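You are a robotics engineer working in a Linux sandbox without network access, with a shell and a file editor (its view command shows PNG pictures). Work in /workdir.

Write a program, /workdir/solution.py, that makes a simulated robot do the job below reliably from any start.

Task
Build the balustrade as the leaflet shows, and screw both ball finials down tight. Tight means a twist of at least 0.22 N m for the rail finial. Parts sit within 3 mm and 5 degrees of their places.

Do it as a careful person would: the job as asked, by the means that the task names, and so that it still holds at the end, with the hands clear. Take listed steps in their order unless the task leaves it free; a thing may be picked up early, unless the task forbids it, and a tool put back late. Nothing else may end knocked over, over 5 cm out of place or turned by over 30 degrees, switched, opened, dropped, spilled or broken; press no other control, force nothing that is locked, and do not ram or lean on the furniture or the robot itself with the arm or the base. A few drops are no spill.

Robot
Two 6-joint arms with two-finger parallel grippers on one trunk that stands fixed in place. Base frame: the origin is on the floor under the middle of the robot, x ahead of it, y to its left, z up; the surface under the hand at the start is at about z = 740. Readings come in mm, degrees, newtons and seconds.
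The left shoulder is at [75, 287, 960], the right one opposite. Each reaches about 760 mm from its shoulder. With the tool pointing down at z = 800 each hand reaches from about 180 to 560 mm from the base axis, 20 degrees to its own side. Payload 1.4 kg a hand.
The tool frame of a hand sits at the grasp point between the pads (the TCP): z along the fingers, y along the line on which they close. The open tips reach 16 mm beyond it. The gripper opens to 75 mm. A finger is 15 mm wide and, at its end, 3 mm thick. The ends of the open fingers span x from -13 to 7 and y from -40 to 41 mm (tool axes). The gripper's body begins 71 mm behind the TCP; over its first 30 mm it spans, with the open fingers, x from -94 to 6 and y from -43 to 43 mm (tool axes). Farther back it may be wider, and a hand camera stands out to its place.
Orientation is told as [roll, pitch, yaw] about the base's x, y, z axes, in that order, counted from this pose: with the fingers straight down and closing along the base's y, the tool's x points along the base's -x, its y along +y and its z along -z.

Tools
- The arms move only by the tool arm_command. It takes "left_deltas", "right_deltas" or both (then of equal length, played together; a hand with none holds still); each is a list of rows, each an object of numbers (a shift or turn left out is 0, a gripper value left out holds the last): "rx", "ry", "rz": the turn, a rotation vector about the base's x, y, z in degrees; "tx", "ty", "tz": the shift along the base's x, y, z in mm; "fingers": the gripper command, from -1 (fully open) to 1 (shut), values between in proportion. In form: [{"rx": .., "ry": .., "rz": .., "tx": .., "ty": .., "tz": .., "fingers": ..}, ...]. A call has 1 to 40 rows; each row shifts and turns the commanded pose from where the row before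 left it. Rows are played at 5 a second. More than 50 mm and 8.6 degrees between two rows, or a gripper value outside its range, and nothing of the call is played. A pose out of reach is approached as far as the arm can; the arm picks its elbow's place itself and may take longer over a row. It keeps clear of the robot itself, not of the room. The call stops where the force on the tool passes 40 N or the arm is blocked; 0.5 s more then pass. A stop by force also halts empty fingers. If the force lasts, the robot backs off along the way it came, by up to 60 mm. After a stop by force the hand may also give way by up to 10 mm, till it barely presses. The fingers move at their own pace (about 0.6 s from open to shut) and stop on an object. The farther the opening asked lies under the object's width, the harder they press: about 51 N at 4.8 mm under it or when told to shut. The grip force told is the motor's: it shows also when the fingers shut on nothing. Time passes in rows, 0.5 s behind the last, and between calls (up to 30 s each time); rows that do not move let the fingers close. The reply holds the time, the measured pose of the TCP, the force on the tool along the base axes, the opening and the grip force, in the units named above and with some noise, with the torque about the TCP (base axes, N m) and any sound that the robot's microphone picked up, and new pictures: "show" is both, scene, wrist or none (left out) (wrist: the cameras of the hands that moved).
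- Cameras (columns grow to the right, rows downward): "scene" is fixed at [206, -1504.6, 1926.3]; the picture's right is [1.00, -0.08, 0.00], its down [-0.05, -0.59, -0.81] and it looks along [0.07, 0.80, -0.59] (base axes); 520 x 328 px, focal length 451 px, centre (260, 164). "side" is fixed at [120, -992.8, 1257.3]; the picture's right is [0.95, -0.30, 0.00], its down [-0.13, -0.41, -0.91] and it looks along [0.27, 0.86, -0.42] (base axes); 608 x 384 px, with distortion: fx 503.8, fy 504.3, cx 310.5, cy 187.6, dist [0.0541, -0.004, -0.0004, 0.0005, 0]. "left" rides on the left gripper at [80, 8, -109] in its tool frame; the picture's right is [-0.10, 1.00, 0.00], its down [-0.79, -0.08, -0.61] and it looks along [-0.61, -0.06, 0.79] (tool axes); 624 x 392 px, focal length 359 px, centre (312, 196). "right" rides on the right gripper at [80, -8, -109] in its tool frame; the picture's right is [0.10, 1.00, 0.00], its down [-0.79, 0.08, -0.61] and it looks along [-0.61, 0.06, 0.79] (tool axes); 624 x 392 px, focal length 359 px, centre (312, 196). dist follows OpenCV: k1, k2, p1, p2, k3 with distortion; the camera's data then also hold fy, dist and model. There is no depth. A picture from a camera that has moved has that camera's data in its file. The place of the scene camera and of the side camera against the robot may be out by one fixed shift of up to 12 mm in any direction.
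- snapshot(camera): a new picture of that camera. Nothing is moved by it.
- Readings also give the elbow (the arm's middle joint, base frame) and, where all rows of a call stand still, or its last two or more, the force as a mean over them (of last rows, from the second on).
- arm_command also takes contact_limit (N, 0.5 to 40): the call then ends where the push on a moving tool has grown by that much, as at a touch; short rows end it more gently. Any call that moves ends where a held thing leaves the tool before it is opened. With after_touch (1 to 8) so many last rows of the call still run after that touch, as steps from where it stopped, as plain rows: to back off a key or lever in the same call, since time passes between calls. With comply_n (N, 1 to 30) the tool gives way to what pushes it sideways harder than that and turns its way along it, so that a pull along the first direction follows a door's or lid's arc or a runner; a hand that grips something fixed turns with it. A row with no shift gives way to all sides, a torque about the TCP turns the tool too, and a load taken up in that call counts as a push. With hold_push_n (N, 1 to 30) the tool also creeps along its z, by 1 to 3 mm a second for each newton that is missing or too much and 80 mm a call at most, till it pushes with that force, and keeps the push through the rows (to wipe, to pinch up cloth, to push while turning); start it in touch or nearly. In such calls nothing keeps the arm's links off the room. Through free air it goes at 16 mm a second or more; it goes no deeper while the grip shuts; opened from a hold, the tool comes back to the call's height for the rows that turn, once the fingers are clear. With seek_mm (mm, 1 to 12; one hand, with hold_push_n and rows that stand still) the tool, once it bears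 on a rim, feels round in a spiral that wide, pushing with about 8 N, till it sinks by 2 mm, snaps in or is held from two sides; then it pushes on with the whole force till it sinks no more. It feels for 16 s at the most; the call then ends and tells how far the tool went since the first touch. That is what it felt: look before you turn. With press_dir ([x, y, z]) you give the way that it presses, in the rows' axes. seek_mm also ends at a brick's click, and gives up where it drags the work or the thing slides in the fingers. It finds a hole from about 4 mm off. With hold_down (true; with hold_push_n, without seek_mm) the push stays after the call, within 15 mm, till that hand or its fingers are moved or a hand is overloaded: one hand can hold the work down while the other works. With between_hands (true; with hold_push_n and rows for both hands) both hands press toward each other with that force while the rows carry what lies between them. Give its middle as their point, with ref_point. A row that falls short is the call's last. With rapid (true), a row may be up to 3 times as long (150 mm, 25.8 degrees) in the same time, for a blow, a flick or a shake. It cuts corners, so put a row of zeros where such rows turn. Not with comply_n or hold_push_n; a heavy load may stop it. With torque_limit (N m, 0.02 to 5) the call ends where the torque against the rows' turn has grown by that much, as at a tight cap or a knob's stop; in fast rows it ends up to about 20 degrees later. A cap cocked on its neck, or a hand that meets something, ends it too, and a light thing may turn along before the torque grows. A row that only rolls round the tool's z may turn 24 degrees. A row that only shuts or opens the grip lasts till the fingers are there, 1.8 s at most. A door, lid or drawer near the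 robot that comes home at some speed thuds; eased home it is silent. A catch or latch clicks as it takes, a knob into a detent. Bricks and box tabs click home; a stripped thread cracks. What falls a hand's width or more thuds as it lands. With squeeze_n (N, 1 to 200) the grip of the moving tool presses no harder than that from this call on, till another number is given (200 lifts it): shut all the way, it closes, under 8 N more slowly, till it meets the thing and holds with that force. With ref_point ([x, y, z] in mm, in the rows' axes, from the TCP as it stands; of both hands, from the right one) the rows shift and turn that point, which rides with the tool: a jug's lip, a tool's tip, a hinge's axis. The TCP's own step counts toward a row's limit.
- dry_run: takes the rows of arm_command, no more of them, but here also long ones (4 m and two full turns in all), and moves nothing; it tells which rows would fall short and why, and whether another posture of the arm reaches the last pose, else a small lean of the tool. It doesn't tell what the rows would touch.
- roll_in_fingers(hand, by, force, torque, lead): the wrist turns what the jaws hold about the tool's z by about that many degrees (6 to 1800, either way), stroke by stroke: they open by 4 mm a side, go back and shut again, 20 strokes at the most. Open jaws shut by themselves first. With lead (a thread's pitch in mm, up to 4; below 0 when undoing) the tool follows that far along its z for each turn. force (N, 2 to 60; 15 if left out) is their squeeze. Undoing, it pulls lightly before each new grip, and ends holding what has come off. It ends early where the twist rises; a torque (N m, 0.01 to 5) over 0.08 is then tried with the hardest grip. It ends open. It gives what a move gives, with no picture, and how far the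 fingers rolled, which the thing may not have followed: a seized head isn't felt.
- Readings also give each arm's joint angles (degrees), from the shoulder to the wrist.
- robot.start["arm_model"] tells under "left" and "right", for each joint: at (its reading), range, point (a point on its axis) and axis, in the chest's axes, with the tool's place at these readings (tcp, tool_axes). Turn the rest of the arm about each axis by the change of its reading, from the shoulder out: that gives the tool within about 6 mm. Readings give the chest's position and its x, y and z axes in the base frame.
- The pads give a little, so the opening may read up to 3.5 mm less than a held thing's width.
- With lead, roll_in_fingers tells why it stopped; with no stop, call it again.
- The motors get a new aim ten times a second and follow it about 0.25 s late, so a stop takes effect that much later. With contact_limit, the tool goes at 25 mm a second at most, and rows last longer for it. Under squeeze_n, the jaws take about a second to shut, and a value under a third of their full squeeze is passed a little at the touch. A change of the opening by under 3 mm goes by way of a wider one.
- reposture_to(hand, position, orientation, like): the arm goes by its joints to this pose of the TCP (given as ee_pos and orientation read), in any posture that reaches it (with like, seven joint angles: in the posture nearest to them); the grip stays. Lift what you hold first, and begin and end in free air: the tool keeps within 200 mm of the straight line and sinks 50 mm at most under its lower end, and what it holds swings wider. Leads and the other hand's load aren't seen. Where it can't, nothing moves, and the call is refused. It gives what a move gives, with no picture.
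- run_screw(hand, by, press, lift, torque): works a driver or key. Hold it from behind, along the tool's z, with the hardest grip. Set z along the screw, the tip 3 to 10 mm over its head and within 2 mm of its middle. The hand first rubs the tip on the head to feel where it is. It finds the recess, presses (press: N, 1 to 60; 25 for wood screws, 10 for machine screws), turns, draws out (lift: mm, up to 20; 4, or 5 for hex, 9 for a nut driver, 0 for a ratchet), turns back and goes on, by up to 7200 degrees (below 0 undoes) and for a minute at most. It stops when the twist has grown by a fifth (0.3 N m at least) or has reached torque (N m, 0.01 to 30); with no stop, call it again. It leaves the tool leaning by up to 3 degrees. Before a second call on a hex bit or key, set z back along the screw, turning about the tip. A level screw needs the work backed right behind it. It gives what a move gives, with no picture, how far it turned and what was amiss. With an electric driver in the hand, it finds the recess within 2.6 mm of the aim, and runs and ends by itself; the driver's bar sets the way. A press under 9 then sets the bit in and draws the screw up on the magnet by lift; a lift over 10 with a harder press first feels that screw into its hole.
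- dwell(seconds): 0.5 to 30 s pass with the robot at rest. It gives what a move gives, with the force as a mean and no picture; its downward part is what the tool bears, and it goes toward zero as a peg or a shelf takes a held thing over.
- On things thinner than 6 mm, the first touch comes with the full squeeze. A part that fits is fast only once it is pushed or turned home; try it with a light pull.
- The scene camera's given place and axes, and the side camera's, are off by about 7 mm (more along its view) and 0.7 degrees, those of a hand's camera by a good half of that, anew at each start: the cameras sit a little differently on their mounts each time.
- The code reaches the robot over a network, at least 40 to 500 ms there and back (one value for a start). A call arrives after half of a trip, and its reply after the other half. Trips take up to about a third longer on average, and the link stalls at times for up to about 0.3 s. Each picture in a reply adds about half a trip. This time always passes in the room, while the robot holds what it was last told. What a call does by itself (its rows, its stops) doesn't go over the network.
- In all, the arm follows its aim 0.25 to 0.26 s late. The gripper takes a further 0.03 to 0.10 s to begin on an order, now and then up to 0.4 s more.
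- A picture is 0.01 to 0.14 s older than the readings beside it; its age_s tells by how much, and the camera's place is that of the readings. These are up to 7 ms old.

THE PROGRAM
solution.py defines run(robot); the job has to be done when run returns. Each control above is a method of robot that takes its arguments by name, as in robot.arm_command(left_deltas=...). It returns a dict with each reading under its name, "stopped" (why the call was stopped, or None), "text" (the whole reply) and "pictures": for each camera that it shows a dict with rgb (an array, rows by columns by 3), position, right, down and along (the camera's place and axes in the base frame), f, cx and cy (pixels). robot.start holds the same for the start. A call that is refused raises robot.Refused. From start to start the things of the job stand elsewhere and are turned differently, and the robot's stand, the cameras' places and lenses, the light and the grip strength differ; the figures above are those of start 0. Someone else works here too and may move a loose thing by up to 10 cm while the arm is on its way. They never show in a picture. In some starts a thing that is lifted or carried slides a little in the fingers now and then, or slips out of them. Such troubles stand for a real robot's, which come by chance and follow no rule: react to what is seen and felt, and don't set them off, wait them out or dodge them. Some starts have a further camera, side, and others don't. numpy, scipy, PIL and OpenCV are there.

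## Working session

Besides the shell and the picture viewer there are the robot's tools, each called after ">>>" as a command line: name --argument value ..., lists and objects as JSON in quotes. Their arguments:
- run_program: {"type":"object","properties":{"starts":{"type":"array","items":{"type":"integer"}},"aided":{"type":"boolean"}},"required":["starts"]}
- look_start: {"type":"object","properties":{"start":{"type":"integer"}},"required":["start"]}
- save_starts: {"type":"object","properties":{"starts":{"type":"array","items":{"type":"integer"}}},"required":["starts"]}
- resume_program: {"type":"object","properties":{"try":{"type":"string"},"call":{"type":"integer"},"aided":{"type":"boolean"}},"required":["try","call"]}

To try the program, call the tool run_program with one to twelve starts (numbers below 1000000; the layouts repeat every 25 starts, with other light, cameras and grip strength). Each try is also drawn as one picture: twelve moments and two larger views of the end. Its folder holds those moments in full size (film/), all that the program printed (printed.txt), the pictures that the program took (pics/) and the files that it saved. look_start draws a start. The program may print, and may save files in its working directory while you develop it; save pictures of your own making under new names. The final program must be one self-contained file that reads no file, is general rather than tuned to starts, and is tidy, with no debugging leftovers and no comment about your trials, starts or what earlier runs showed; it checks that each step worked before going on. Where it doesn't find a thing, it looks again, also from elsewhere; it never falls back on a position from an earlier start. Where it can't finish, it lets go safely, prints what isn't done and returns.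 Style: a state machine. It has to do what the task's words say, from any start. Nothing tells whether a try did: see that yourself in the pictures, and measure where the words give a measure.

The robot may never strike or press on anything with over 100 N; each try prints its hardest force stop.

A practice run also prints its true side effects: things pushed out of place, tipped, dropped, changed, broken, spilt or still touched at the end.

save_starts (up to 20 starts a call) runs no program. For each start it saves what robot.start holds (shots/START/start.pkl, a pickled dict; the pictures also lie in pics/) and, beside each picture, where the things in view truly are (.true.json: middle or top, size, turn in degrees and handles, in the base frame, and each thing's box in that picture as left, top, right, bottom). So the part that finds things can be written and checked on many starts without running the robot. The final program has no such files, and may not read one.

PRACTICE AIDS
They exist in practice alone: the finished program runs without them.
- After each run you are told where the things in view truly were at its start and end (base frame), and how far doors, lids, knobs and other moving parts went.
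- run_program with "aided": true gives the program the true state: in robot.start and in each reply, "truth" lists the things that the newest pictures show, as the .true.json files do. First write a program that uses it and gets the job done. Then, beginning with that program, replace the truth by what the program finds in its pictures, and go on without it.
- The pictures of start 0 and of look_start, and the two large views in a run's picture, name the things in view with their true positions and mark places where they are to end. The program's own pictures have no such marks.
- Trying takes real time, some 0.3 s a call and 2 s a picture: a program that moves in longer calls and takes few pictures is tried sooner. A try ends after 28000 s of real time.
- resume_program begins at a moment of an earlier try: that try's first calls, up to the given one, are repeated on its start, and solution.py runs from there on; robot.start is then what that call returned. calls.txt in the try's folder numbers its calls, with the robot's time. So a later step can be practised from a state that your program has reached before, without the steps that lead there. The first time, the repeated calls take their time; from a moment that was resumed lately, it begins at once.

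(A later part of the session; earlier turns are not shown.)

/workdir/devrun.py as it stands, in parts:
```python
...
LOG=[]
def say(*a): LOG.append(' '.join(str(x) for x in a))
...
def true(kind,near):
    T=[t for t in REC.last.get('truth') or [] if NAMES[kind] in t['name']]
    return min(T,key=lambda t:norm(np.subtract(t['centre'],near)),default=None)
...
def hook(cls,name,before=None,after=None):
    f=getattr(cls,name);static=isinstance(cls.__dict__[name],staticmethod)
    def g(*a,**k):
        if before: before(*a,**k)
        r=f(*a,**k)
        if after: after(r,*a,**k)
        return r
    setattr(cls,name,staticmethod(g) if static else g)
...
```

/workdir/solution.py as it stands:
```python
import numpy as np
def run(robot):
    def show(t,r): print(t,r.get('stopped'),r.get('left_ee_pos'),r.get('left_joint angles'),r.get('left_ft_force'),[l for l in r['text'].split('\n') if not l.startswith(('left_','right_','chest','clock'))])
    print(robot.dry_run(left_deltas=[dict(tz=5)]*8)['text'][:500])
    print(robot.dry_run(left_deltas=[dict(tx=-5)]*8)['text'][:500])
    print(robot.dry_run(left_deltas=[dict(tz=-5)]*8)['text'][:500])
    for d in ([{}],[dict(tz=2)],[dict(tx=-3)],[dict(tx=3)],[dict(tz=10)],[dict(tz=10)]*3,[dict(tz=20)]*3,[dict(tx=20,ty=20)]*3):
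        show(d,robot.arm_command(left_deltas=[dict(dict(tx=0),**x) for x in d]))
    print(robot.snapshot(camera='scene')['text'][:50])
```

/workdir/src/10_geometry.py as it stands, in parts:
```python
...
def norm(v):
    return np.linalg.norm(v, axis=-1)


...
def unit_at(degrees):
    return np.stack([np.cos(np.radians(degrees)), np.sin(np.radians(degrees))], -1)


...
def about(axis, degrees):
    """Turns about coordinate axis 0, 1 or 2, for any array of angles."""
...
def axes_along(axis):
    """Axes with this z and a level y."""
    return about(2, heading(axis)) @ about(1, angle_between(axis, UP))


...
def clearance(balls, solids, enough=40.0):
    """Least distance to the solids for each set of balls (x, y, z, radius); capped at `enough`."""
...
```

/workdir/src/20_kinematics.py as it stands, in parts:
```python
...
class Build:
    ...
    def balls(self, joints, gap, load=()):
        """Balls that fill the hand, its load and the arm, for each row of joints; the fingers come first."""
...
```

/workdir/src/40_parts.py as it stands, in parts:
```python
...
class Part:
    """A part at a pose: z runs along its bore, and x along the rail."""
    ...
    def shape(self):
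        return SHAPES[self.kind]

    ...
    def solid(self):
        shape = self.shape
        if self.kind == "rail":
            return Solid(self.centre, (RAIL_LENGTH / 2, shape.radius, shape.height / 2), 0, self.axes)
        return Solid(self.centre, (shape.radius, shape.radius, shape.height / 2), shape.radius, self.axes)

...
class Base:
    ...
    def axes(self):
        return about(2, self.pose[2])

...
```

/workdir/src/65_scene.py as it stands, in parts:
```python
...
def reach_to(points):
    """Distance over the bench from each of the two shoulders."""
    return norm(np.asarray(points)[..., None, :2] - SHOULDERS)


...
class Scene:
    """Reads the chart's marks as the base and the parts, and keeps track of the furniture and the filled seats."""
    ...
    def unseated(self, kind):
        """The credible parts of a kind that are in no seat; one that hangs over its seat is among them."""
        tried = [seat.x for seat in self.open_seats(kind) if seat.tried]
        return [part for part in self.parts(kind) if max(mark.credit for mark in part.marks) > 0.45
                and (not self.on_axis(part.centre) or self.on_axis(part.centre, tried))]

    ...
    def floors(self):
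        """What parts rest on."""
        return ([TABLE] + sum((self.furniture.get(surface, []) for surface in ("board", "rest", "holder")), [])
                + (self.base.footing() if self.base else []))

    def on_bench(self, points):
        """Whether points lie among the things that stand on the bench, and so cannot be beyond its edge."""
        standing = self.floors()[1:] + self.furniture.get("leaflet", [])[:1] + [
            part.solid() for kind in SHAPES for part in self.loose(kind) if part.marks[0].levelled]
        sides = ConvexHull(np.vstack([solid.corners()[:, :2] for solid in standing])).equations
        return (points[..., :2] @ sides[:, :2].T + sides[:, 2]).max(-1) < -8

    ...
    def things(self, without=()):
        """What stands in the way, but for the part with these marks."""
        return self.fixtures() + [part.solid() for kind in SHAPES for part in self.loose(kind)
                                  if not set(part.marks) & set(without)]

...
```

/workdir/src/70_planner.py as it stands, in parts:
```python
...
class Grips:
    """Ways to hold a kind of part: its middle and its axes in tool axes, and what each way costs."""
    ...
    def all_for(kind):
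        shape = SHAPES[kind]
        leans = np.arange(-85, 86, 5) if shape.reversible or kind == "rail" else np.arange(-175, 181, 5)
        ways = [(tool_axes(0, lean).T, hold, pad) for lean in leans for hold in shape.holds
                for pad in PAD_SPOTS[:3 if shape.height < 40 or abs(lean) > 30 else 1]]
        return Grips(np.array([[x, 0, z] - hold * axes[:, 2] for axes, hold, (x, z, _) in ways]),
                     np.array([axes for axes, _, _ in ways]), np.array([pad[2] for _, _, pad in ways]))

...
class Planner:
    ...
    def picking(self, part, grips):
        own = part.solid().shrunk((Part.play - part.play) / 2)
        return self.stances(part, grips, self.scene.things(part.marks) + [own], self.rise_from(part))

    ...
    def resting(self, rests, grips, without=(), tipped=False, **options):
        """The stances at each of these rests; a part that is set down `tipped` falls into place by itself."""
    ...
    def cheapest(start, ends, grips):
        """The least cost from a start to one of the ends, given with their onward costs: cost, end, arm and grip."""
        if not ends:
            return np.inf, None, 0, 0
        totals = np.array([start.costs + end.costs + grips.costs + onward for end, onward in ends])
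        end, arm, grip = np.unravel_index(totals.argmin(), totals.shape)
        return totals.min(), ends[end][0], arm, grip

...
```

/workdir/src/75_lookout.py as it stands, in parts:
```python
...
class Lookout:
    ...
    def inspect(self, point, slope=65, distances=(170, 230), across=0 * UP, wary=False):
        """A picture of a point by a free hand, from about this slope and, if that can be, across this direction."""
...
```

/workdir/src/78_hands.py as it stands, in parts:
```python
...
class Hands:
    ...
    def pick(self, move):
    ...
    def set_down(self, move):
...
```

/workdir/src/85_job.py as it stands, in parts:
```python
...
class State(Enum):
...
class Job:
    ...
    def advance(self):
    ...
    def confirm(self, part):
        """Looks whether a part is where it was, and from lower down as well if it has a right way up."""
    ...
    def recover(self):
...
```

```bash
cd /workdir && cat > x5.py <<'EOF'
def lying_true():
    return [Part('rod',np.array(t['centre'],float),axes_along(np.r_[unit_at(t['yaw']-90),0])) for t in TRUE_RODS.values()]
TRUE_RODS={}
def note_truth(r,chart,view,S):
    for t in REC.last.get('truth') or []:
        if 'plain' in t['name'] and abs(t['tilt']-90)<3 and t['centre'][2]<760 and not any(a.held for a in chart.arms):
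            for k in [k for k in TRUE_RODS if norm(np.subtract(k,t['centre']))<9]: del TRUE_RODS[k]
            TRUE_RODS[tuple(t['centre'])]=t
hook(Chart,'absorb',after=note_truth)
_fixtures=Scene.fixtures
Scene.fixtures=lambda s:_fixtures(s)+[p.solid() for p in lying_true()]
def views_of(job,point,n,slopes=(22,82)):
    for _ in range(n):
        with suppress(Trouble): job.lookout.inspect(np.array(point,float),RANDOM.uniform(*slopes),np.array([170,230])*RANDOM.uniform(.7,1.45),np.r_[unit_at(RANDOM.uniform(0,360)),0])
def lay(job):
    P,sc=job.planner,job.scene
    def choice(): return min([p for p in sc.unseated('rod') if p.tilt<10 and p.centre[2]>800],key=lambda p:reach_to(p.centre).min(),default=None)
    if not choice(): return say('no rod')
    job.confirm(choice());part=choice()
    if not part: return say('no rod')
    grips=Grips.all_for('rod');grips.costs=grips.costs+RANDOM.uniform(0,1.5,len(grips.costs));start=P.picking(part,grips);tip,h=part.shape.lying;things=sc.things(part.marks)
    rests=[Part('rod',r.centre+(h-82)*UP,about(2,yaw)@about(1,tip)) for r in P.rests('rod',False,part.marks) for yaw in RANDOM.uniform(0,36)+np.arange(0,180,36)]
    rests=[r for r in rests if clearance(r.balls(),things)>12 and sc.on_bench(r.balls()).all() and clearance(r.balls()+[0,0,4,0],sc.floors())>0]
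    rests=[rests[i] for i in RANDOM.permutation(len(rests))[:14]];table=RANDOM.random()<.5
    cost,end,*how=P.cheapest(start,[(s,RANDOM.uniform(0,2)+3*(table!=(s.part.centre[2]<749))) for s in P.resting(rests,grips,part.marks,wanted=np.isfinite(start.costs),drops=(0,3,6))],grips)
    if np.isinf(cost): return say('no way')
    move=job.move=P.move(start,grips,*how,end.part);job.hands.pick(move);job.hands.set_down(move);rest=end.part
    views_of(job,rest.centre,1);t=true('rod',rest.centre);say('lies',rest.centre.round(),t and (t['centre'],t['tilt'],t['yaw']))
    for s in(-1,1): views_of(job,rest.centre+82*s*rest.axes[:,2],6)
def EXP(job):
    for _ in range(12):
        if job.state in(State.CHOOSE,State.PLACE_BASE): break
        job.advance()
    job.state=State.CHOOSE
    for n in range(5):
        if len(TRUE_RODS)>2 or REC.last['clock']>TMAX: break
        try: lay(job)
        except(Trouble,REC.Refused) as e:
            say('TROUBLE',e)
            with suppress(Trouble,REC.Refused):
                job.recover()
                for arm in job.arms:
                    if arm.held: job.hands.set_down(job.move)
        builtins.print('%d/%d'%(REC.last['clock'],REC.n),*LOG,file=open('dev.txt','a'));LOG.clear();pickle.dump((REC.log,REC.views),open('log.pkl','wb'))
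        if any(arm.held for arm in job.arms): break
    else: pass
    for _ in range(3):
        for p in lying_true():
            for s in(-1,1): views_of(job,p.centre+82*s*p.axes[:,2],1)
    job.state=State.DONE
EOF
cat src/40_parts* | sed -n 1,150p; cat build.py; python3 build.py dev x5.py TMAX=1100
```

```text
# ---------------------------------------------------------------- the parts and their seats

@dataclass(frozen=True)
class Shape:
    count: int
    radius: float       # half the width at which it is gripped
    height: float
    holds: tuple        # heights over its middle at which the fingers may take it
    reversible: bool    # fits either way up
    weight: float       # N
    lying: tuple        # its tilt and the height of its middle when it is laid down; a cover falls upright from there
    leeway: float       # tilt from which it rights itself when it is let go


SHAPES = {
    "cover": Shape(2, 25.0, 18, (-0.5,), False, 0.5, (60, 26.5), 25),
    "rod": Shape(3, 6.0, 164, (-30, -15, 0, 20, 45), True, 0.5, (90, 6), 0),
    "sleeve": Shape(2, 11.5, 46, (0, 12), True, 0.3, (90, 11.5), 10),
    "cup": Shape(1, 19.0, 30, (-5, -2), False, 0.5, (107, 18), 30),
    "urn": Shape(1, 23.0, 62, (4.5,), False, 1.0, (83, 21.5), 10),
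    "bead": Shape(2, 19.5, 33, (0,), True, 0.5, (90, 19.5), 12),
    "rail": Shape(1, 18.0, 18, (1, 4), False, 5.0, (0, 9), 0),
    "collar": Shape(2, 17.5, 12, (2.5,), True, 0.3, (90, 17.5), 30),
    "finial": Shape(2, 17.7, 46, (5.3,), False, 0.8, (79, 17), 10),
}
ROUND_KINDS, LONG_KINDS = ("cover", "sleeve", "cup", "bead", "urn", "collar", "finial"), ("rod", "rail")
POST_X, HOLE_X, RAIL_LENGTH = 125.0, 60.0, 304.0
BEAM_TOP, ROD_TOP, SHOULDER, STUD_TOP = 40.0, 179.0, 170.0, 209.0    # over the table
THREAD_PITCH, THREAD_LENGTH = 1.25, 7.0
BASE_KINDS = ("hole", "shoulder", "stud")
BASE_FEATURES = ([("hole", np.array([x, 0, BEAM_TOP])) for x in (-HOLE_X, 0, HOLE_X)]
                 + [(kind, np.array([x, 0, z])) for kind, z in (("shoulder", SHOULDER - 3), ("stud", STUD_TOP))
                    for x in (-POST_X, POST_X)])


@dataclass(eq=False)
class Seat:
    """A part's place: how far along the base, and how high its middle, over the table."""
    step: int
    kind: str
    x: float
    z: float
    top: float              # the part has to come in from over this height
    tried: bool = False     # a part has been brought to it
    filled: bool = False
    tight: bool = False

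    @property
    def finished(self):
        return self.filled and (self.tight or self.kind != "finial")

    @property
    def hover(self):
        """Height of the part's middle while it waits to go in."""
        return self.top + SHAPES[self.kind].height / 2 + 22

    @property
    def entry(self):
        """Height of the part's middle as it meets the close fit."""
        return (SHOULDER if self.kind == "cover" else self.top) + SHAPES[self.kind].height / 2


def leaflet_seats():
    posts, outer = (-POST_X, POST_X), (-HOLE_X, HOLE_X)
    return ([Seat(2, "cover", x, 49, STUD_TOP) for x in posts]
            + [Seat(3, "rod", x, ROD_TOP - 82, BEAM_TOP) for x in (0, *outer)]
            + [Seat(4, "cup", 0, 55, ROD_TOP)] + [Seat(4, "sleeve", x, 63, ROD_TOP) for x in outer]
            + [Seat(5, "urn", 0, 101, ROD_TOP)] + [Seat(5, "bead", x, 102.5, ROD_TOP) for x in outer]
            + [Seat(6, "rail", 0, 179, STUD_TOP)]
            + [Seat(7, "collar", x, 194, STUD_TOP) for x in posts]
            + [Seat(8, "finial", x, 223, STUD_TOP) for x in posts])


@dataclass(eq=False)
class Part:
    """A part at a pose: z runs along its bore, and x along the rail."""
    kind: str
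    centre: np.ndarray
    axes: np.ndarray
    marks: tuple = ()
    play: float = 15.0      # by how much the fingers open wider than it

    @property
    def shape(self):
        return SHAPES[self.kind]

    @property
    def tilt(self):
        return angle_between(self.axes[:, 2], UP)

    @property
    def opening(self):
        return max(2 * self.shape.radius, 23) + self.play

    def turned(self, matrix):
        return replace(self, axes=self.axes @ matrix)

    def landmarks(self):
        """What the eye sees of it: kind, place and axis of each feature."""
        x, _, z = self.axes.T
        if self.kind == "rod":
            return [("tip", self.centre + end * self.shape.height / 2 * z, end * z) for end in (1, -1)]
        if self.kind == "rail":
            return [("eye", self.centre + end * POST_X * x + self.shape.height / 2 * z, -end * x) for end in (-1, 1)]
        return [(self.kind, self.centre, z)]

    def solid(self):
        shape = self.shape
        if self.kind == "rail":
            return Solid(self.centre, (RAIL_LENGTH / 2, shape.radius, shape.height / 2), 0, self.axes)
        return Solid(self.centre, (shape.radius, shape.radius, shape.height / 2), shape.radius, self.axes)

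    def balls(self):
        """Balls that roughly fill it."""
        shape = self.shape
        if self.kind == "rail":
            inside, radius = [[x, y, 0] for x in np.linspace(-143, 143, 14) for y in (-9, 9)], 11
        elif shape.height > 1.5 * shape.radius:
            radius, end = shape.radius, max(shape.height / 2 - shape.radius, 0)
            inside = np.outer(np.linspace(-end, end, 2 + int(end / 7)), UP)
        else:
            radius = shape.height / 2
            inside = about(2, np.arange(0, 360, 45)) @ [shape.radius - radius, 0, 0]
        return np.c_[self.centre + inside @ self.axes.T, np.full(len(inside), radius)]


@dataclass
class Base:
    """The balustrade's base, standing at x, y and turned by yaw."""
    pose: np.ndarray

    @property
    def axes(self):
        return about(2, self.pose[2])

    def point(self, x, z):
        return np.r_[self.pose[:2], TABLE_Z] + self.axes @ [x, 0, z]

    def seated(self, seat):
        return Part(seat.kind, self.point(seat.x, seat.z), self.axes)

    def footing(self):
        return ([Solid(self.point(0, 24), (158, 27, 16), 0, self.axes)]
                + [Solid(self.point(x, 4), (32, 65, 4), 0, self.axes) for x in (-POST_X, POST_X)])

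    def posts(self):
        return [cylinder(self.point(x, top / 2), radius, top)
                for x in (-POST_X, POST_X) for radius, top in ((12, SHOULDER), (4.5, STUD_TOP))]


"""build.py [dev [NAME=value ...]] : joins the sources and the packed weights into solution.py"""
import glob,sys,os,lzma,base64,struct,textwrap,numpy as np,nn
def packed(name):
    f=f'net/{name}.npy';Q=float(open(f'net/{name}.q').read());out=b''
    for k,(w,b) in getattr(nn,name.title()).split(np.load(f)).items():
        s=max(float(w.std()*Q*(.15 if k in('stem','out') else .5 if len(w)==1 else 1)),float(abs(w).max())/127)
        out+=struct.pack('<8s3Hf',k.ljust(8).encode(),*w.shape,s)+b.astype('<f4').tobytes()+np.round(w/s).astype('i1').tobytes()
    t=base64.b85encode(lzma.compress(out,filters=[dict(id=lzma.FILTER_LZMA2,preset=9,lc=0,lp=0,pb=0)])).decode()
    return '\n'.join(t[i:i+120] for i in range(0,len(t),120))
text=''.join(open(f).read() for f in sorted(glob.glob('src/[0-8]*.py')))
if len(sys.argv)>1: text+='\n\n'+open('devrun.py').read()+'\n'+'\n'.join(open(a).read() if a.endswith('.py') else a for a in sys.argv[2:])+'\n'
text+='\n\n# ---------------------------------------------------------------- the two nets\' weights (int8, lzma, base 85)\n\nWEIGHTS = {\n'+''.join(f'    "{n}": """\n{packed(n)}\n""",\n' for n in('finder','gauge'))+'}\n'
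open('solution.py','w').write(text);print(len(text),'chars')
639422 chars
```

>>> run_program --starts '[375,376,377,378,380,382,383,387,389,392,396,408]' --aided true

```text
start 375: the program ran to its end; ended at 407 s after 182 calls; force stops 0; side effects: none; picture: runs/027_start375/film.png
truly, at the start (base frame, mm): balustrade base middle [389.0, -48.0, 844.0], turned 93.0 degrees; post foot cover middle [319.0, 243.0, 764.0], turned 120.0 degrees; post foot cover middle [211.0, 284.0, 764.0], turned 46.0 degrees; plain baluster middle [454.0, 360.0, 837.0], turned -85.0 degrees; plain baluster middle [459.0, 300.0, 837.0], turned -85.0 degrees; plain baluster middle [464.0, 240.0, 837.0], turned -85.0 degrees; baluster sleeve middle [558.0, 90.0, 763.0], turned -72.0 degrees; baluster cup middle [313.0, 430.0, 755.0], turned -69.0 degrees; baluster sleeve middle [184.0, -18.0, 763.0], turned -103.0 degrees; baluster bead middle [522.0, -15.0, 756.0], turned -40.0 degrees; baluster bead middle [493.0, -277.0, 771.0], turned 75.0 degrees; slim urn middle [482.0, -354.0, 786.0], turned 59.0 degrees; top rail middle [258.0, -14.0, 771.0], turned -84.0 degrees; finial collar middle [240.0, -275.0, 761.0], turned -90.0 degrees; finial collar middle [240.0, -345.0, 761.0], turned -90.0 degrees; rail finial middle [367.0, -490.0, 763.0], turned -150.0 degrees
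truly, at the end (base frame, mm): balustrade base middle [389.0, -48.0, 844.0], turned 93.0 degrees; post foot cover middle [319.0, 243.0, 764.0], turned 120.0 degrees; post foot cover middle [211.0, 284.0, 764.0], turned 46.0 degrees; plain baluster middle [398.0, 215.0, 761.0], turned 20.0 degrees; plain baluster middle [414.0, 234.0, 769.0], turned 168.0 degrees; plain baluster middle [366.0, -326.0, 761.0], turned -37.0 degrees; baluster sleeve middle [558.0, 90.0, 763.0], turned -72.0 degrees; baluster cup middle [313.0, 430.0, 755.0], turned -69.0 degrees; baluster sleeve middle [184.0, -18.0, 763.0], turned -103.0 degrees; baluster bead middle [522.0, -15.0, 756.0], turned -40.0 degrees; baluster bead middle [493.0, -277.0, 771.0], turned 75.0 degrees; slim urn middle [482.0, -354.0, 786.0], turned 59.0 degrees; top rail middle [258.0, -14.0, 771.0], turned -84.0 degrees; finial collar middle [240.0, -275.0, 761.0], turned -90.0 degrees; finial collar middle [240.0, -345.0, 761.0], turned -90.0 degrees; rail finial middle [367.0, -490.0, 763.0], turned -150.0 degrees
filled 0 troubles 0 cpu 16

start 376: the program ran to its end; ended at 472 s after 198 calls; force stops 0; side effects: none; picture: runs/027_start376/film.png
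truly, at the start (base frame, mm): balustrade base middle [467.0, -37.0, 844.0], turned -89.0 degrees; post foot cover middle [275.0, 304.0, 764.0], turned -20.0 degrees; post foot cover middle [497.0, 197.0, 749.0], turned 14.0 degrees; plain baluster middle [440.0, 343.0, 837.0], turned -94.0 degrees; plain baluster middle [436.0, 283.0, 837.0], turned -94.0 degrees; plain baluster middle [432.0, 223.0, 837.0], turned -94.0 degrees; baluster sleeve middle [378.0, 175.0, 778.0], turned 1.0 degrees; baluster cup middle [372.0, 420.0, 762.0], turned 48.0 degrees; baluster sleeve middle [216.0, 114.0, 763.0], turned -1.0 degrees; baluster bead middle [448.0, -305.0, 771.0], turned -16.0 degrees; baluster bead middle [380.0, -504.0, 756.0], turned -44.0 degrees; slim urn middle [489.0, -407.0, 786.0], turned -147.0 degrees; top rail middle [260.0, -40.0, 771.0], turned -90.0 degrees; finial collar middle [240.0, -275.0, 761.0], turned -90.0 degrees; finial collar middle [343.0, -104.0, 746.0], turned -174.0 degrees; rail finial middle [339.0, -316.0, 778.0], turned 73.0 degrees
truly, at the end (base frame, mm): balustrade base middle [467.0, -37.0, 844.0], turned -89.0 degrees; post foot cover middle [275.0, 304.0, 764.0], turned -20.0 degrees; post foot cover middle [497.0, 197.0, 749.0], turned 14.0 degrees; plain baluster middle [302.0, 220.0, 761.0], turned -80.0 degrees; plain baluster middle [341.0, 78.0, 746.0], turned -169.0 degrees; plain baluster middle [319.0, -419.0, 761.0], turned 148.0 degrees; baluster sleeve middle [378.0, 175.0, 778.0], turned 1.0 degrees; baluster cup middle [372.0, 420.0, 762.0], turned 48.0 degrees; baluster sleeve middle [216.0, 114.0, 763.0], turned -1.0 degrees; baluster bead middle [448.0, -305.0, 771.0], turned -16.0 degrees; baluster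 bead middle [380.0, -504.0, 756.0], turned -44.0 degrees; slim urn middle [489.0, -407.0, 786.0], turned -147.0 degrees; top rail middle [260.0, -40.0, 771.0], turned -90.0 degrees; finial collar middle [240.0, -275.0, 761.0], turned -90.0 degrees; finial collar middle [343.0, -104.0, 746.0], turned -174.0 degrees; rail finial middle [339.0, -316.0, 778.0], turned 73.0 degrees
filled 0 troubles 0 cpu 18

start 377: the program ran to its end; ended at 433 s after 175 calls; force stops 0; side effects: none; picture: runs/027_start377/film.png
truly, at the start (base frame, mm): balustrade base middle [514.0, -38.0, 844.0], turned -91.0 degrees; post foot cover middle [586.0, 258.0, 749.0], turned -110.0 degrees; post foot cover middle [386.0, 70.0, 749.0], turned -48.0 degrees; plain baluster middle [498.0, 355.0, 837.0], turned -88.0 degrees; plain baluster middle [500.0, 295.0, 837.0], turned -88.0 degrees; plain baluster middle [502.0, 235.0, 837.0], turned -88.0 degrees; baluster sleeve middle [578.0, 327.0, 763.0], turned 2.0 degrees; baluster cup middle [410.0, 273.0, 770.0], turned -93.0 degrees; baluster sleeve middle [315.0, 194.0, 778.0], turned 123.0 degrees; baluster bead middle [378.0, -191.0, 756.0], turned 163.0 degrees; baluster bead middle [578.0, -364.0, 756.0], turned -78.0 degrees; slim urn middle [371.0, -274.0, 786.0], turned 13.0 degrees; top rail middle [303.0, -28.0, 771.0], turned -89.0 degrees; finial collar middle [369.0, -50.0, 746.0], turned -81.0 degrees; finial collar middle [381.0, -134.0, 746.0], turned -89.0 degrees; rail finial middle [301.0, -364.0, 778.0], turned 162.0 degrees
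truly, at the end (base frame, mm): balustrade base middle [514.0, -38.0, 844.0], turned -91.0 degrees; post foot cover middle [586.0, 258.0, 749.0], turned -110.0 degrees; post foot cover middle [386.0, 70.0, 749.0], turned -48.0 degrees; plain baluster middle [281.0, -274.0, 761.0], turned -144.0 degrees; plain baluster middle [305.0, 259.0, 761.0], turned -20.0 degrees; plain baluster middle [439.0, -380.0, 761.0], turned -176.0 degrees; baluster sleeve middle [578.0, 327.0, 763.0], turned 2.0 degrees; baluster cup middle [410.0, 273.0, 770.0], turned -93.0 degrees; baluster sleeve middle [315.0, 194.0, 778.0], turned 123.0 degrees; baluster bead middle [378.0, -191.0, 756.0], turned 163.0 degrees; baluster bead middle [578.0, -364.0, 756.0], turned -78.0 degrees; slim urn middle [371.0, -274.0, 786.0], turned 13.0 degrees; top rail middle [303.0, -28.0, 771.0], turned -89.0 degrees; finial collar middle [369.0, -50.0, 746.0], turned -81.0 degrees; finial collar middle [381.0, -134.0, 746.0], turned -89.0 degrees; rail finial middle [301.0, -364.0, 778.0], turned 162.0 degrees
filled 0 troubles 0 cpu 14

start 378: the program ran to its end; ended at 454 s after 189 calls; force stops 0; side effects: none; picture: runs/027_start378/film.png
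truly, at the start (base frame, mm): balustrade base middle [450.0, 10.0, 844.0], turned -90.0 degrees; post foot cover middle [268.0, 270.0, 764.0], turned -66.0 degrees; post foot cover middle [253.0, 495.0, 749.0], turned 52.0 degrees; plain baluster middle [430.0, 404.0, 837.0], turned -90.0 degrees; plain baluster middle [430.0, 344.0, 837.0], turned -90.0 degrees; plain baluster middle [430.0, 284.0, 837.0], turned -90.0 degrees; baluster sleeve middle [551.0, 262.0, 763.0], turned -18.0 degrees; baluster cup middle [347.0, -1.0, 755.0], turned -25.0 degrees; baluster sleeve middle [333.0, 171.0, 763.0], turned -128.0 degrees; baluster bead middle [200.0, -363.0, 771.0], turned 126.0 degrees; baluster bead middle [291.0, -325.0, 771.0], turned 71.0 degrees; slim urn middle [557.0, 7.0, 771.0], turned -77.0 degrees; top rail middle [253.0, 9.0, 771.0], turned -87.0 degrees; finial collar middle [226.0, -221.0, 761.0], turned -91.0 degrees; finial collar middle [263.0, -445.0, 746.0], turned -15.0 degrees; rail finial middle [373.0, -431.0, 763.0], turned -32.0 degrees
truly, at the end (base frame, mm): balustrade base middle [450.0, 10.0, 844.0], turned -90.0 degrees; post foot cover middle [273.0, 272.0, 764.0], turned -64.0 degrees; post foot cover middle [253.0, 495.0, 749.0], turned 52.0 degrees; plain baluster middle [302.0, 400.0, 761.0], turned -46.0 degrees; plain baluster middle [381.0, 262.0, 761.0], turned -131.0 degrees; plain baluster middle [541.0, -201.0, 746.0], turned 168.0 degrees; baluster sleeve middle [551.0, 262.0, 763.0], turned -18.0 degrees; baluster cup middle [347.0, -1.0, 755.0], turned -25.0 degrees; baluster sleeve middle [333.0, 171.0, 763.0], turned -128.0 degrees; baluster bead middle [200.0, -363.0, 771.0], turned 126.0 degrees; baluster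 bead middle [291.0, -325.0, 771.0], turned 71.0 degrees; slim urn middle [557.0, 7.0, 771.0], turned -77.0 degrees; top rail middle [253.0, 9.0, 771.0], turned -87.0 degrees; finial collar middle [226.0, -221.0, 761.0], turned -91.0 degrees; finial collar middle [263.0, -445.0, 746.0], turned -15.0 degrees; rail finial middle [373.0, -431.0, 763.0], turned -32.0 degrees
filled 0 troubles 0 cpu 17

start 380: the program ran to its end; ended at 475 s after 201 calls; force stops 0; side effects: none; picture: runs/027_start380/film.png
truly, at the start (base frame, mm): balustrade base middle [512.0, -145.0, 844.0], turned -93.0 degrees; post foot cover middle [383.0, 156.0, 764.0], turned -19.0 degrees; post foot cover middle [315.0, 317.0, 749.0], turned 70.0 degrees; plain baluster middle [508.0, 213.0, 837.0], turned -93.0 degrees; plain baluster middle [505.0, 153.0, 837.0], turned -93.0 degrees; plain baluster middle [503.0, 93.0, 837.0], turned -93.0 degrees; baluster sleeve middle [258.0, -18.0, 763.0], turned 169.0 degrees; baluster cup middle [407.0, 307.0, 758.0], turned 178.0 degrees; baluster sleeve middle [503.0, 47.0, 778.0], turned -172.0 degrees; baluster bead middle [468.0, -344.0, 771.0], turned 172.0 degrees; baluster bead middle [375.0, -597.0, 756.0], turned -57.0 degrees; slim urn middle [443.0, -640.0, 771.0], turned -127.0 degrees; top rail middle [319.0, -148.0, 771.0], turned -92.0 degrees; finial collar middle [290.0, -375.0, 761.0], turned -90.0 degrees; finial collar middle [394.0, -265.0, 746.0], turned 176.0 degrees; rail finial middle [542.0, -524.0, 778.0], turned 37.0 degrees
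truly, at the end (base frame, mm): balustrade base middle [512.0, -145.0, 844.0], turned -93.0 degrees; post foot cover middle [383.0, 156.0, 764.0], turned -19.0 degrees; post foot cover middle [315.0, 317.0, 749.0], turned 70.0 degrees; plain baluster middle [421.0, -117.0, 746.0], turned -144.0 degrees; plain baluster middle [278.0, 100.0, 761.0], turned -19.0 degrees; plain baluster middle [403.0, -461.0, 761.0], turned 137.0 degrees; baluster sleeve middle [258.0, -18.0, 763.0], turned 169.0 degrees; baluster cup middle [407.0, 307.0, 758.0], turned 178.0 degrees; baluster sleeve middle [504.0, 47.0, 778.0], turned -172.0 degrees; baluster bead middle [468.0, -344.0, 771.0], turned 172.0 degrees; baluster bead middle [375.0, -597.0, 756.0], turned -57.0 degrees; slim urn middle [443.0, -640.0, 771.0], turned -127.0 degrees; top rail middle [319.0, -148.0, 771.0], turned -92.0 degrees; finial collar middle [290.0, -375.0, 761.0], turned -90.0 degrees; finial collar middle [427.0, -203.0, 746.0], turned -176.0 degrees; rail finial middle [542.0, -524.0, 778.0], turned 37.0 degrees
filled 0 troubles 0 cpu 18

start 382: the program ran to its end; ended at 427 s after 187 calls; force stops 0; side effects: none; picture: runs/027_start382/film.png
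truly, at the start (base frame, mm): balustrade base middle [500.0, 60.0, 844.0], turned -90.0 degrees; post foot cover middle [371.0, 531.0, 749.0], turned -112.0 degrees; post foot cover middle [373.0, 308.0, 764.0], turned -3.0 degrees; plain baluster middle [510.0, 425.0, 837.0], turned -90.0 degrees; plain baluster middle [510.0, 365.0, 837.0], turned -90.0 degrees; plain baluster middle [510.0, 305.0, 837.0], turned -90.0 degrees; baluster sleeve middle [405.0, 124.0, 763.0], turned 174.0 degrees; baluster cup middle [394.0, 207.0, 755.0], turned 18.0 degrees; baluster sleeve middle [380.0, 47.0, 763.0], turned -94.0 degrees; baluster bead middle [363.0, -174.0, 771.0], turned -98.0 degrees; baluster bead middle [480.0, -150.0, 771.0], turned -157.0 degrees; slim urn middle [515.0, -343.0, 786.0], turned 26.0 degrees; top rail middle [311.0, 77.0, 771.0], turned -89.0 degrees; finial collar middle [350.0, -405.0, 746.0], turned 36.0 degrees; finial collar middle [290.0, -245.0, 761.0], turned -90.0 degrees; rail finial middle [238.0, -322.0, 763.0], turned -173.0 degrees
truly, at the end (base frame, mm): balustrade base middle [500.0, 60.0, 844.0], turned -90.0 degrees; post foot cover middle [371.0, 531.0, 749.0], turned -112.0 degrees; post foot cover middle [373.0, 308.0, 764.0], turned -3.0 degrees; plain baluster middle [400.0, -302.0, 761.0], turned 43.0 degrees; plain baluster middle [405.0, 421.0, 761.0], turned 61.0 degrees; plain baluster middle [300.0, 421.0, 761.0], turned 0.0 degrees; baluster sleeve middle [405.0, 124.0, 763.0], turned 174.0 degrees; baluster cup middle [394.0, 207.0, 755.0], turned 18.0 degrees; baluster sleeve middle [380.0, 47.0, 763.0], turned -94.0 degrees; baluster bead middle [363.0, -174.0, 771.0], turned -98.0 degrees; baluster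 bead middle [480.0, -150.0, 771.0], turned -157.0 degrees; slim urn middle [515.0, -343.0, 786.0], turned 26.0 degrees; top rail middle [311.0, 77.0, 771.0], turned -89.0 degrees; finial collar middle [350.0, -405.0, 746.0], turned 36.0 degrees; finial collar middle [290.0, -245.0, 761.0], turned -90.0 degrees; rail finial middle [238.0, -322.0, 763.0], turned -173.0 degrees
filled 0 troubles 0 cpu 14

start 383: the program ran to its end; ended at 432 s after 177 calls; force stops 0; side effects: none; picture: runs/027_start383/film.png
truly, at the start (base frame, mm): balustrade base middle [665.0, 35.0, 844.0], turned -25.0 degrees; post foot cover middle [675.0, 257.0, 757.0], turned 104.0 degrees; post foot cover middle [382.0, 481.0, 749.0], turned -136.0 degrees; plain baluster middle [626.0, 371.0, 837.0], turned -95.0 degrees; plain baluster middle [620.0, 311.0, 837.0], turned -95.0 degrees; plain baluster middle [614.0, 251.0, 837.0], turned -95.0 degrees; baluster sleeve middle [520.0, 234.0, 778.0], turned 59.0 degrees; baluster cup middle [442.0, 386.0, 770.0], turned -149.0 degrees; baluster sleeve middle [349.0, -14.0, 763.0], turned 160.0 degrees; baluster bead middle [487.0, -160.0, 756.0], turned 15.0 degrees; baluster bead middle [556.0, -373.0, 771.0], turned -49.0 degrees; slim urn middle [452.0, -467.0, 771.0], turned -7.0 degrees; top rail middle [422.0, -11.0, 771.0], turned -89.0 degrees; finial collar middle [390.0, -452.0, 746.0], turned -13.0 degrees; finial collar middle [390.0, -295.0, 761.0], turned -90.0 degrees; rail finial middle [364.0, -390.0, 778.0], turned -84.0 degrees
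truly, at the end (base frame, mm): balustrade base middle [665.0, 35.0, 844.0], turned -25.0 degrees; post foot cover middle [676.0, 257.0, 757.0], turned 104.0 degrees; post foot cover middle [382.0, 481.0, 749.0], turned -136.0 degrees; plain baluster middle [460.0, 261.0, 761.0], turned 167.0 degrees; plain baluster middle [401.0, 260.0, 761.0], turned 15.0 degrees; plain baluster middle [558.0, 363.0, 761.0], turned 12.0 degrees; baluster sleeve middle [520.0, 234.0, 778.0], turned 59.0 degrees; baluster cup middle [432.0, 328.0, 770.0], turned -147.0 degrees; baluster sleeve middle [349.0, -14.0, 763.0], turned 160.0 degrees; baluster bead middle [487.0, -160.0, 756.0], turned 15.0 degrees; baluster bead middle [556.0, -373.0, 771.0], turned -49.0 degrees; slim urn middle [452.0, -467.0, 771.0], turned -7.0 degrees; top rail middle [422.0, -11.0, 771.0], turned -89.0 degrees; finial collar middle [390.0, -295.0, 761.0], turned -90.0 degrees; rail finial middle [364.0, -390.0, 778.0], turned -84.0 degrees; rail finial middle [483.0, -382.0, 778.0], turned -43.0 degrees
filled 0 troubles 0 cpu 15

start 387: the program ran to its end; ended at 499 s after 204 calls; force stops 0; side effects: none; picture: runs/027_start387/film.png
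truly, at the start (base frame, mm): balustrade base middle [524.0, -41.0, 844.0], turned -179.0 degrees; post foot cover middle [526.0, 286.0, 757.0], turned 34.0 degrees; post foot cover middle [335.0, 233.0, 764.0], turned -82.0 degrees; plain baluster middle [463.0, 265.0, 837.0], turned -91.0 degrees; plain baluster middle [462.0, 205.0, 837.0], turned -91.0 degrees; plain baluster middle [461.0, 145.0, 837.0], turned -91.0 degrees; baluster sleeve middle [218.0, 341.0, 763.0], turned -39.0 degrees; baluster cup middle [345.0, 372.0, 755.0], turned 151.0 degrees; baluster sleeve middle [335.0, 60.0, 763.0], turned -99.0 degrees; baluster bead middle [274.0, -469.0, 771.0], turned -90.0 degrees; baluster bead middle [444.0, -497.0, 771.0], turned -31.0 degrees; slim urn middle [296.0, -287.0, 786.0], turned -30.0 degrees; top rail middle [260.0, -90.0, 771.0], turned -90.0 degrees; finial collar middle [329.0, -205.0, 746.0], turned 137.0 degrees; finial collar middle [413.0, -170.0, 746.0], turned 90.0 degrees; rail finial middle [349.0, -418.0, 778.0], turned 14.0 degrees
truly, at the end (base frame, mm): balustrade base middle [524.0, -41.0, 844.0], turned -179.0 degrees; post foot cover middle [526.0, 286.0, 757.0], turned 34.0 degrees; post foot cover middle [335.0, 233.0, 764.0], turned -82.0 degrees; plain baluster middle [537.0, 67.0, 746.0], turned -69.0 degrees; plain baluster middle [399.0, -319.0, 761.0], turned -2.0 degrees; plain baluster middle [497.0, -241.0, 746.0], turned -167.0 degrees; baluster sleeve middle [218.0, 341.0, 763.0], turned -39.0 degrees; baluster cup middle [345.0, 372.0, 755.0], turned 151.0 degrees; baluster sleeve middle [335.0, 60.0, 763.0], turned -99.0 degrees; baluster bead middle [274.0, -469.0, 771.0], turned -89.0 degrees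; baluster bead middle [444.0, -497.0, 771.0], turned -31.0 degrees; slim urn middle [296.0, -287.0, 786.0], turned -30.0 degrees; top rail middle [260.0, -90.0, 771.0], turned -90.0 degrees; finial collar middle [329.0, -205.0, 746.0], turned 137.0 degrees; finial collar middle [413.0, -170.0, 746.0], turned 90.0 degrees; rail finial middle [349.0, -418.0, 778.0], turned 14.0 degrees
filled 0 troubles 0 cpu 18

start 389: the program ran to its end; ended at 328 s after 133 calls; force stops 0; side effects: none; picture: runs/027_start389/film.png
truly, at the start (base frame, mm): balustrade base middle [412.0, 392.0, 844.0], turned -135.0 degrees; post foot cover middle [328.0, 574.0, 749.0], turned -140.0 degrees; post foot cover middle [57.0, 550.0, 756.0], turned 31.0 degrees; plain baluster middle [195.0, 595.0, 837.0], turned -39.0 degrees; plain baluster middle [242.0, 557.0, 837.0], turned -39.0 degrees; plain baluster middle [288.0, 519.0, 837.0], turned -39.0 degrees; baluster sleeve middle [139.0, 585.0, 778.0], turned -161.0 degrees; baluster cup middle [272.0, 658.0, 755.0], turned -87.0 degrees; baluster sleeve middle [522.0, 307.0, 763.0], turned 98.0 degrees; baluster bead middle [664.0, 234.0, 760.0], turned -52.0 degrees; baluster bead middle [704.0, -73.0, 756.0], turned -61.0 degrees; slim urn middle [623.0, -28.0, 786.0], turned 160.0 degrees; top rail middle [297.0, 128.0, 749.0], turned -46.0 degrees; finial collar middle [470.0, 11.0, 761.0], turned -45.0 degrees; finial collar middle [513.0, 177.0, 746.0], turned -87.0 degrees; rail finial middle [506.0, 63.0, 778.0], turned -45.0 degrees
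truly, at the end (base frame, mm): balustrade base middle [412.0, 392.0, 844.0], turned -135.0 degrees; post foot cover middle [328.0, 574.0, 749.0], turned -140.0 degrees; post foot cover middle [57.0, 550.0, 756.0], turned 32.0 degrees; plain baluster middle [195.0, 595.0, 837.0], turned -39.0 degrees; plain baluster middle [235.0, 463.0, 761.0], turned -157.0 degrees; plain baluster middle [561.0, 102.0, 761.0], turned 55.0 degrees; baluster sleeve middle [139.0, 586.0, 778.0], turned -161.0 degrees; baluster cup middle [272.0, 658.0, 755.0], turned -87.0 degrees; baluster sleeve middle [522.0, 307.0, 763.0], turned 98.0 degrees; baluster bead middle [664.0, 234.0, 760.0], turned -52.0 degrees; baluster bead middle [704.0, -73.0, 756.0], turned -61.0 degrees; slim urn middle [623.0, -28.0, 786.0], turned 160.0 degrees; top rail middle [297.0, 128.0, 749.0], turned -46.0 degrees; finial collar middle [470.0, 11.0, 761.0], turned -45.0 degrees; finial collar middle [513.0, 177.0, 746.0], turned -87.0 degrees; rail finial middle [506.0, 63.0, 778.0], turned -45.0 degrees
filled 0 troubles 0 cpu 11

start 392: the program ran to its end; ended at 620 s after 243 calls; force stops 0; side effects: none; picture: runs/027_start392/film.png
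truly, at the start (base frame, mm): balustrade base middle [469.0, -52.0, 844.0], turned -91.0 degrees; post foot cover middle [450.0, 422.0, 749.0], turned 14.0 degrees; post foot cover middle [531.0, 270.0, 749.0], turned 117.0 degrees; plain baluster middle [454.0, 320.0, 837.0], turned -87.0 degrees; plain baluster middle [457.0, 260.0, 837.0], turned -87.0 degrees; plain baluster middle [461.0, 200.0, 837.0], turned -87.0 degrees; baluster sleeve middle [272.0, 267.0, 778.0], turned -30.0 degrees; baluster cup middle [312.0, 351.0, 770.0], turned -146.0 degrees; baluster sleeve middle [334.0, 429.0, 763.0], turned -48.0 degrees; baluster bead middle [204.0, -494.0, 756.0], turned 13.0 degrees; baluster bead middle [435.0, -271.0, 771.0], turned -108.0 degrees; slim urn middle [278.0, -280.0, 786.0], turned 53.0 degrees; top rail middle [261.0, -61.0, 771.0], turned -88.0 degrees; finial collar middle [212.0, -289.0, 761.0], turned -90.0 degrees; finial collar middle [212.0, -359.0, 761.0], turned -90.0 degrees; rail finial middle [335.0, -137.0, 763.0], turned 19.0 degrees
truly, at the end (base frame, mm): balustrade base middle [469.0, -52.0, 844.0], turned -91.0 degrees; post foot cover middle [450.0, 422.0, 749.0], turned 14.0 degrees; post foot cover middle [531.0, 270.0, 749.0], turned 117.0 degrees; plain baluster middle [360.0, -40.0, 746.0], turned 34.0 degrees; plain baluster middle [361.0, -398.0, 761.0], turned 123.0 degrees; plain baluster middle [516.0, -346.0, 746.0], turned -176.0 degrees; baluster sleeve middle [272.0, 267.0, 778.0], turned -30.0 degrees; baluster cup middle [312.0, 351.0, 770.0], turned -146.0 degrees; baluster sleeve middle [334.0, 429.0, 763.0], turned -48.0 degrees; baluster bead middle [204.0, -494.0, 756.0], turned 13.0 degrees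; baluster bead middle [435.0, -271.0, 771.0], turned -108.0 degrees; slim urn middle [278.0, -280.0, 786.0], turned 53.0 degrees; top rail middle [261.0, -61.0, 771.0], turned -88.0 degrees; finial collar middle [212.0, -289.0, 761.0], turned -90.0 degrees; finial collar middle [212.0, -359.0, 761.0], turned -90.0 degrees; rail finial middle [335.0, -137.0, 763.0], turned 19.0 degrees
filled 0 troubles 0 cpu 25

start 396: the program ran to its end; ended at 550 s after 201 calls; force stops 0; side effects: none; picture: runs/027_start396/film.png
truly, at the start (base frame, mm): balustrade base middle [702.0, 96.0, 844.0], turned 168.0 degrees; post foot cover middle [507.0, 317.0, 764.0], turned 74.0 degrees; post foot cover middle [627.0, 449.0, 749.0], turned -130.0 degrees; plain baluster middle [560.0, 475.0, 837.0], turned -90.0 degrees; plain baluster middle [560.0, 415.0, 837.0], turned -90.0 degrees; plain baluster middle [560.0, 355.0, 837.0], turned -90.0 degrees; baluster sleeve middle [258.0, 426.0, 751.0], turned 89.0 degrees; baluster cup middle [468.0, 581.0, 755.0], turned 156.0 degrees; baluster sleeve middle [406.0, 363.0, 778.0], turned -142.0 degrees; baluster bead middle [594.0, -257.0, 756.0], turned 119.0 degrees; baluster bead middle [279.0, -99.0, 771.0], turned -45.0 degrees; slim urn middle [317.0, -305.0, 786.0], turned 52.0 degrees; top rail middle [360.0, 114.0, 771.0], turned -90.0 degrees; finial collar middle [296.0, 137.0, 746.0], turned -156.0 degrees; finial collar middle [416.0, -366.0, 746.0], turned 13.0 degrees; rail finial middle [434.0, 31.0, 763.0], turned 125.0 degrees
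truly, at the end (base frame, mm): balustrade base middle [702.0, 96.0, 844.0], turned 168.0 degrees; post foot cover middle [507.0, 317.0, 764.0], turned 74.0 degrees; post foot cover middle [627.0, 449.0, 749.0], turned -130.0 degrees; plain baluster middle [480.0, 220.0, 746.0], turned 43.0 degrees; plain baluster middle [462.0, 143.0, 746.0], turned 64.0 degrees; plain baluster middle [481.0, -127.0, 761.0], turned -99.0 degrees; baluster sleeve middle [258.0, 426.0, 751.0], turned 89.0 degrees; baluster cup middle [468.0, 581.0, 755.0], turned 156.0 degrees; baluster sleeve middle [406.0, 363.0, 778.0], turned -142.0 degrees; baluster bead middle [594.0, -257.0, 756.0], turned 119.0 degrees; baluster bead middle [279.0, -99.0, 771.0], turned -45.0 degrees; slim urn middle [317.0, -305.0, 786.0], turned 52.0 degrees; top rail middle [360.0, 114.0, 771.0], turned -90.0 degrees; finial collar middle [296.0, 137.0, 746.0], turned -156.0 degrees; finial collar middle [416.0, -366.0, 746.0], turned 13.0 degrees; rail finial middle [434.0, 31.0, 763.0], turned 125.0 degrees
filled 0 troubles 0 cpu 17

start 408: the program ran to its end; ended at 488 s after 189 calls; force stops 0; side effects: none; picture: runs/027_start408/film.png
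truly, at the start (base frame, mm): balustrade base middle [665.0, 35.0, 844.0], turned -25.0 degrees; post foot cover middle [675.0, 257.0, 757.0], turned 104.0 degrees; post foot cover middle [382.0, 481.0, 749.0], turned -136.0 degrees; plain baluster middle [626.0, 371.0, 837.0], turned -95.0 degrees; plain baluster middle [620.0, 311.0, 837.0], turned -95.0 degrees; plain baluster middle [614.0, 251.0, 837.0], turned -95.0 degrees; baluster sleeve middle [520.0, 234.0, 778.0], turned 59.0 degrees; baluster cup middle [442.0, 386.0, 770.0], turned -149.0 degrees; baluster sleeve middle [349.0, -14.0, 763.0], turned 160.0 degrees; baluster bead middle [487.0, -160.0, 756.0], turned 15.0 degrees; baluster bead middle [556.0, -373.0, 771.0], turned -49.0 degrees; slim urn middle [452.0, -467.0, 771.0], turned -7.0 degrees; top rail middle [422.0, -11.0, 771.0], turned -89.0 degrees; finial collar middle [390.0, -452.0, 746.0], turned -13.0 degrees; finial collar middle [390.0, -295.0, 761.0], turned -90.0 degrees; rail finial middle [364.0, -390.0, 778.0], turned -84.0 degrees
truly, at the end (base frame, mm): balustrade base middle [665.0, 35.0, 844.0], turned -25.0 degrees; post foot cover middle [676.0, 257.0, 757.0], turned 104.0 degrees; post foot cover middle [382.0, 481.0, 749.0], turned -136.0 degrees; plain baluster middle [523.0, -62.0, 746.0], turned 60.0 degrees; plain baluster middle [535.0, 337.0, 761.0], turned -12.0 degrees; plain baluster middle [404.0, 260.0, 761.0], turned 17.0 degrees; baluster sleeve middle [520.0, 234.0, 778.0], turned 59.0 degrees; baluster cup middle [442.0, 386.0, 770.0], turned -149.0 degrees; baluster sleeve middle [349.0, -14.0, 763.0], turned 160.0 degrees; baluster bead middle [487.0, -160.0, 756.0], turned 15.0 degrees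; baluster bead middle [556.0, -373.0, 771.0], turned -49.0 degrees; slim urn middle [452.0, -467.0, 771.0], turned -7.0 degrees; top rail middle [422.0, -11.0, 771.0], turned -89.0 degrees; finial collar middle [390.0, -452.0, 746.0], turned -13.0 degrees; finial collar middle [390.0, -295.0, 761.0], turned -90.0 degrees; rail finial middle [364.0, -390.0, 778.0], turned -84.0 degrees
filled 0 troubles 0 cpu 14
```

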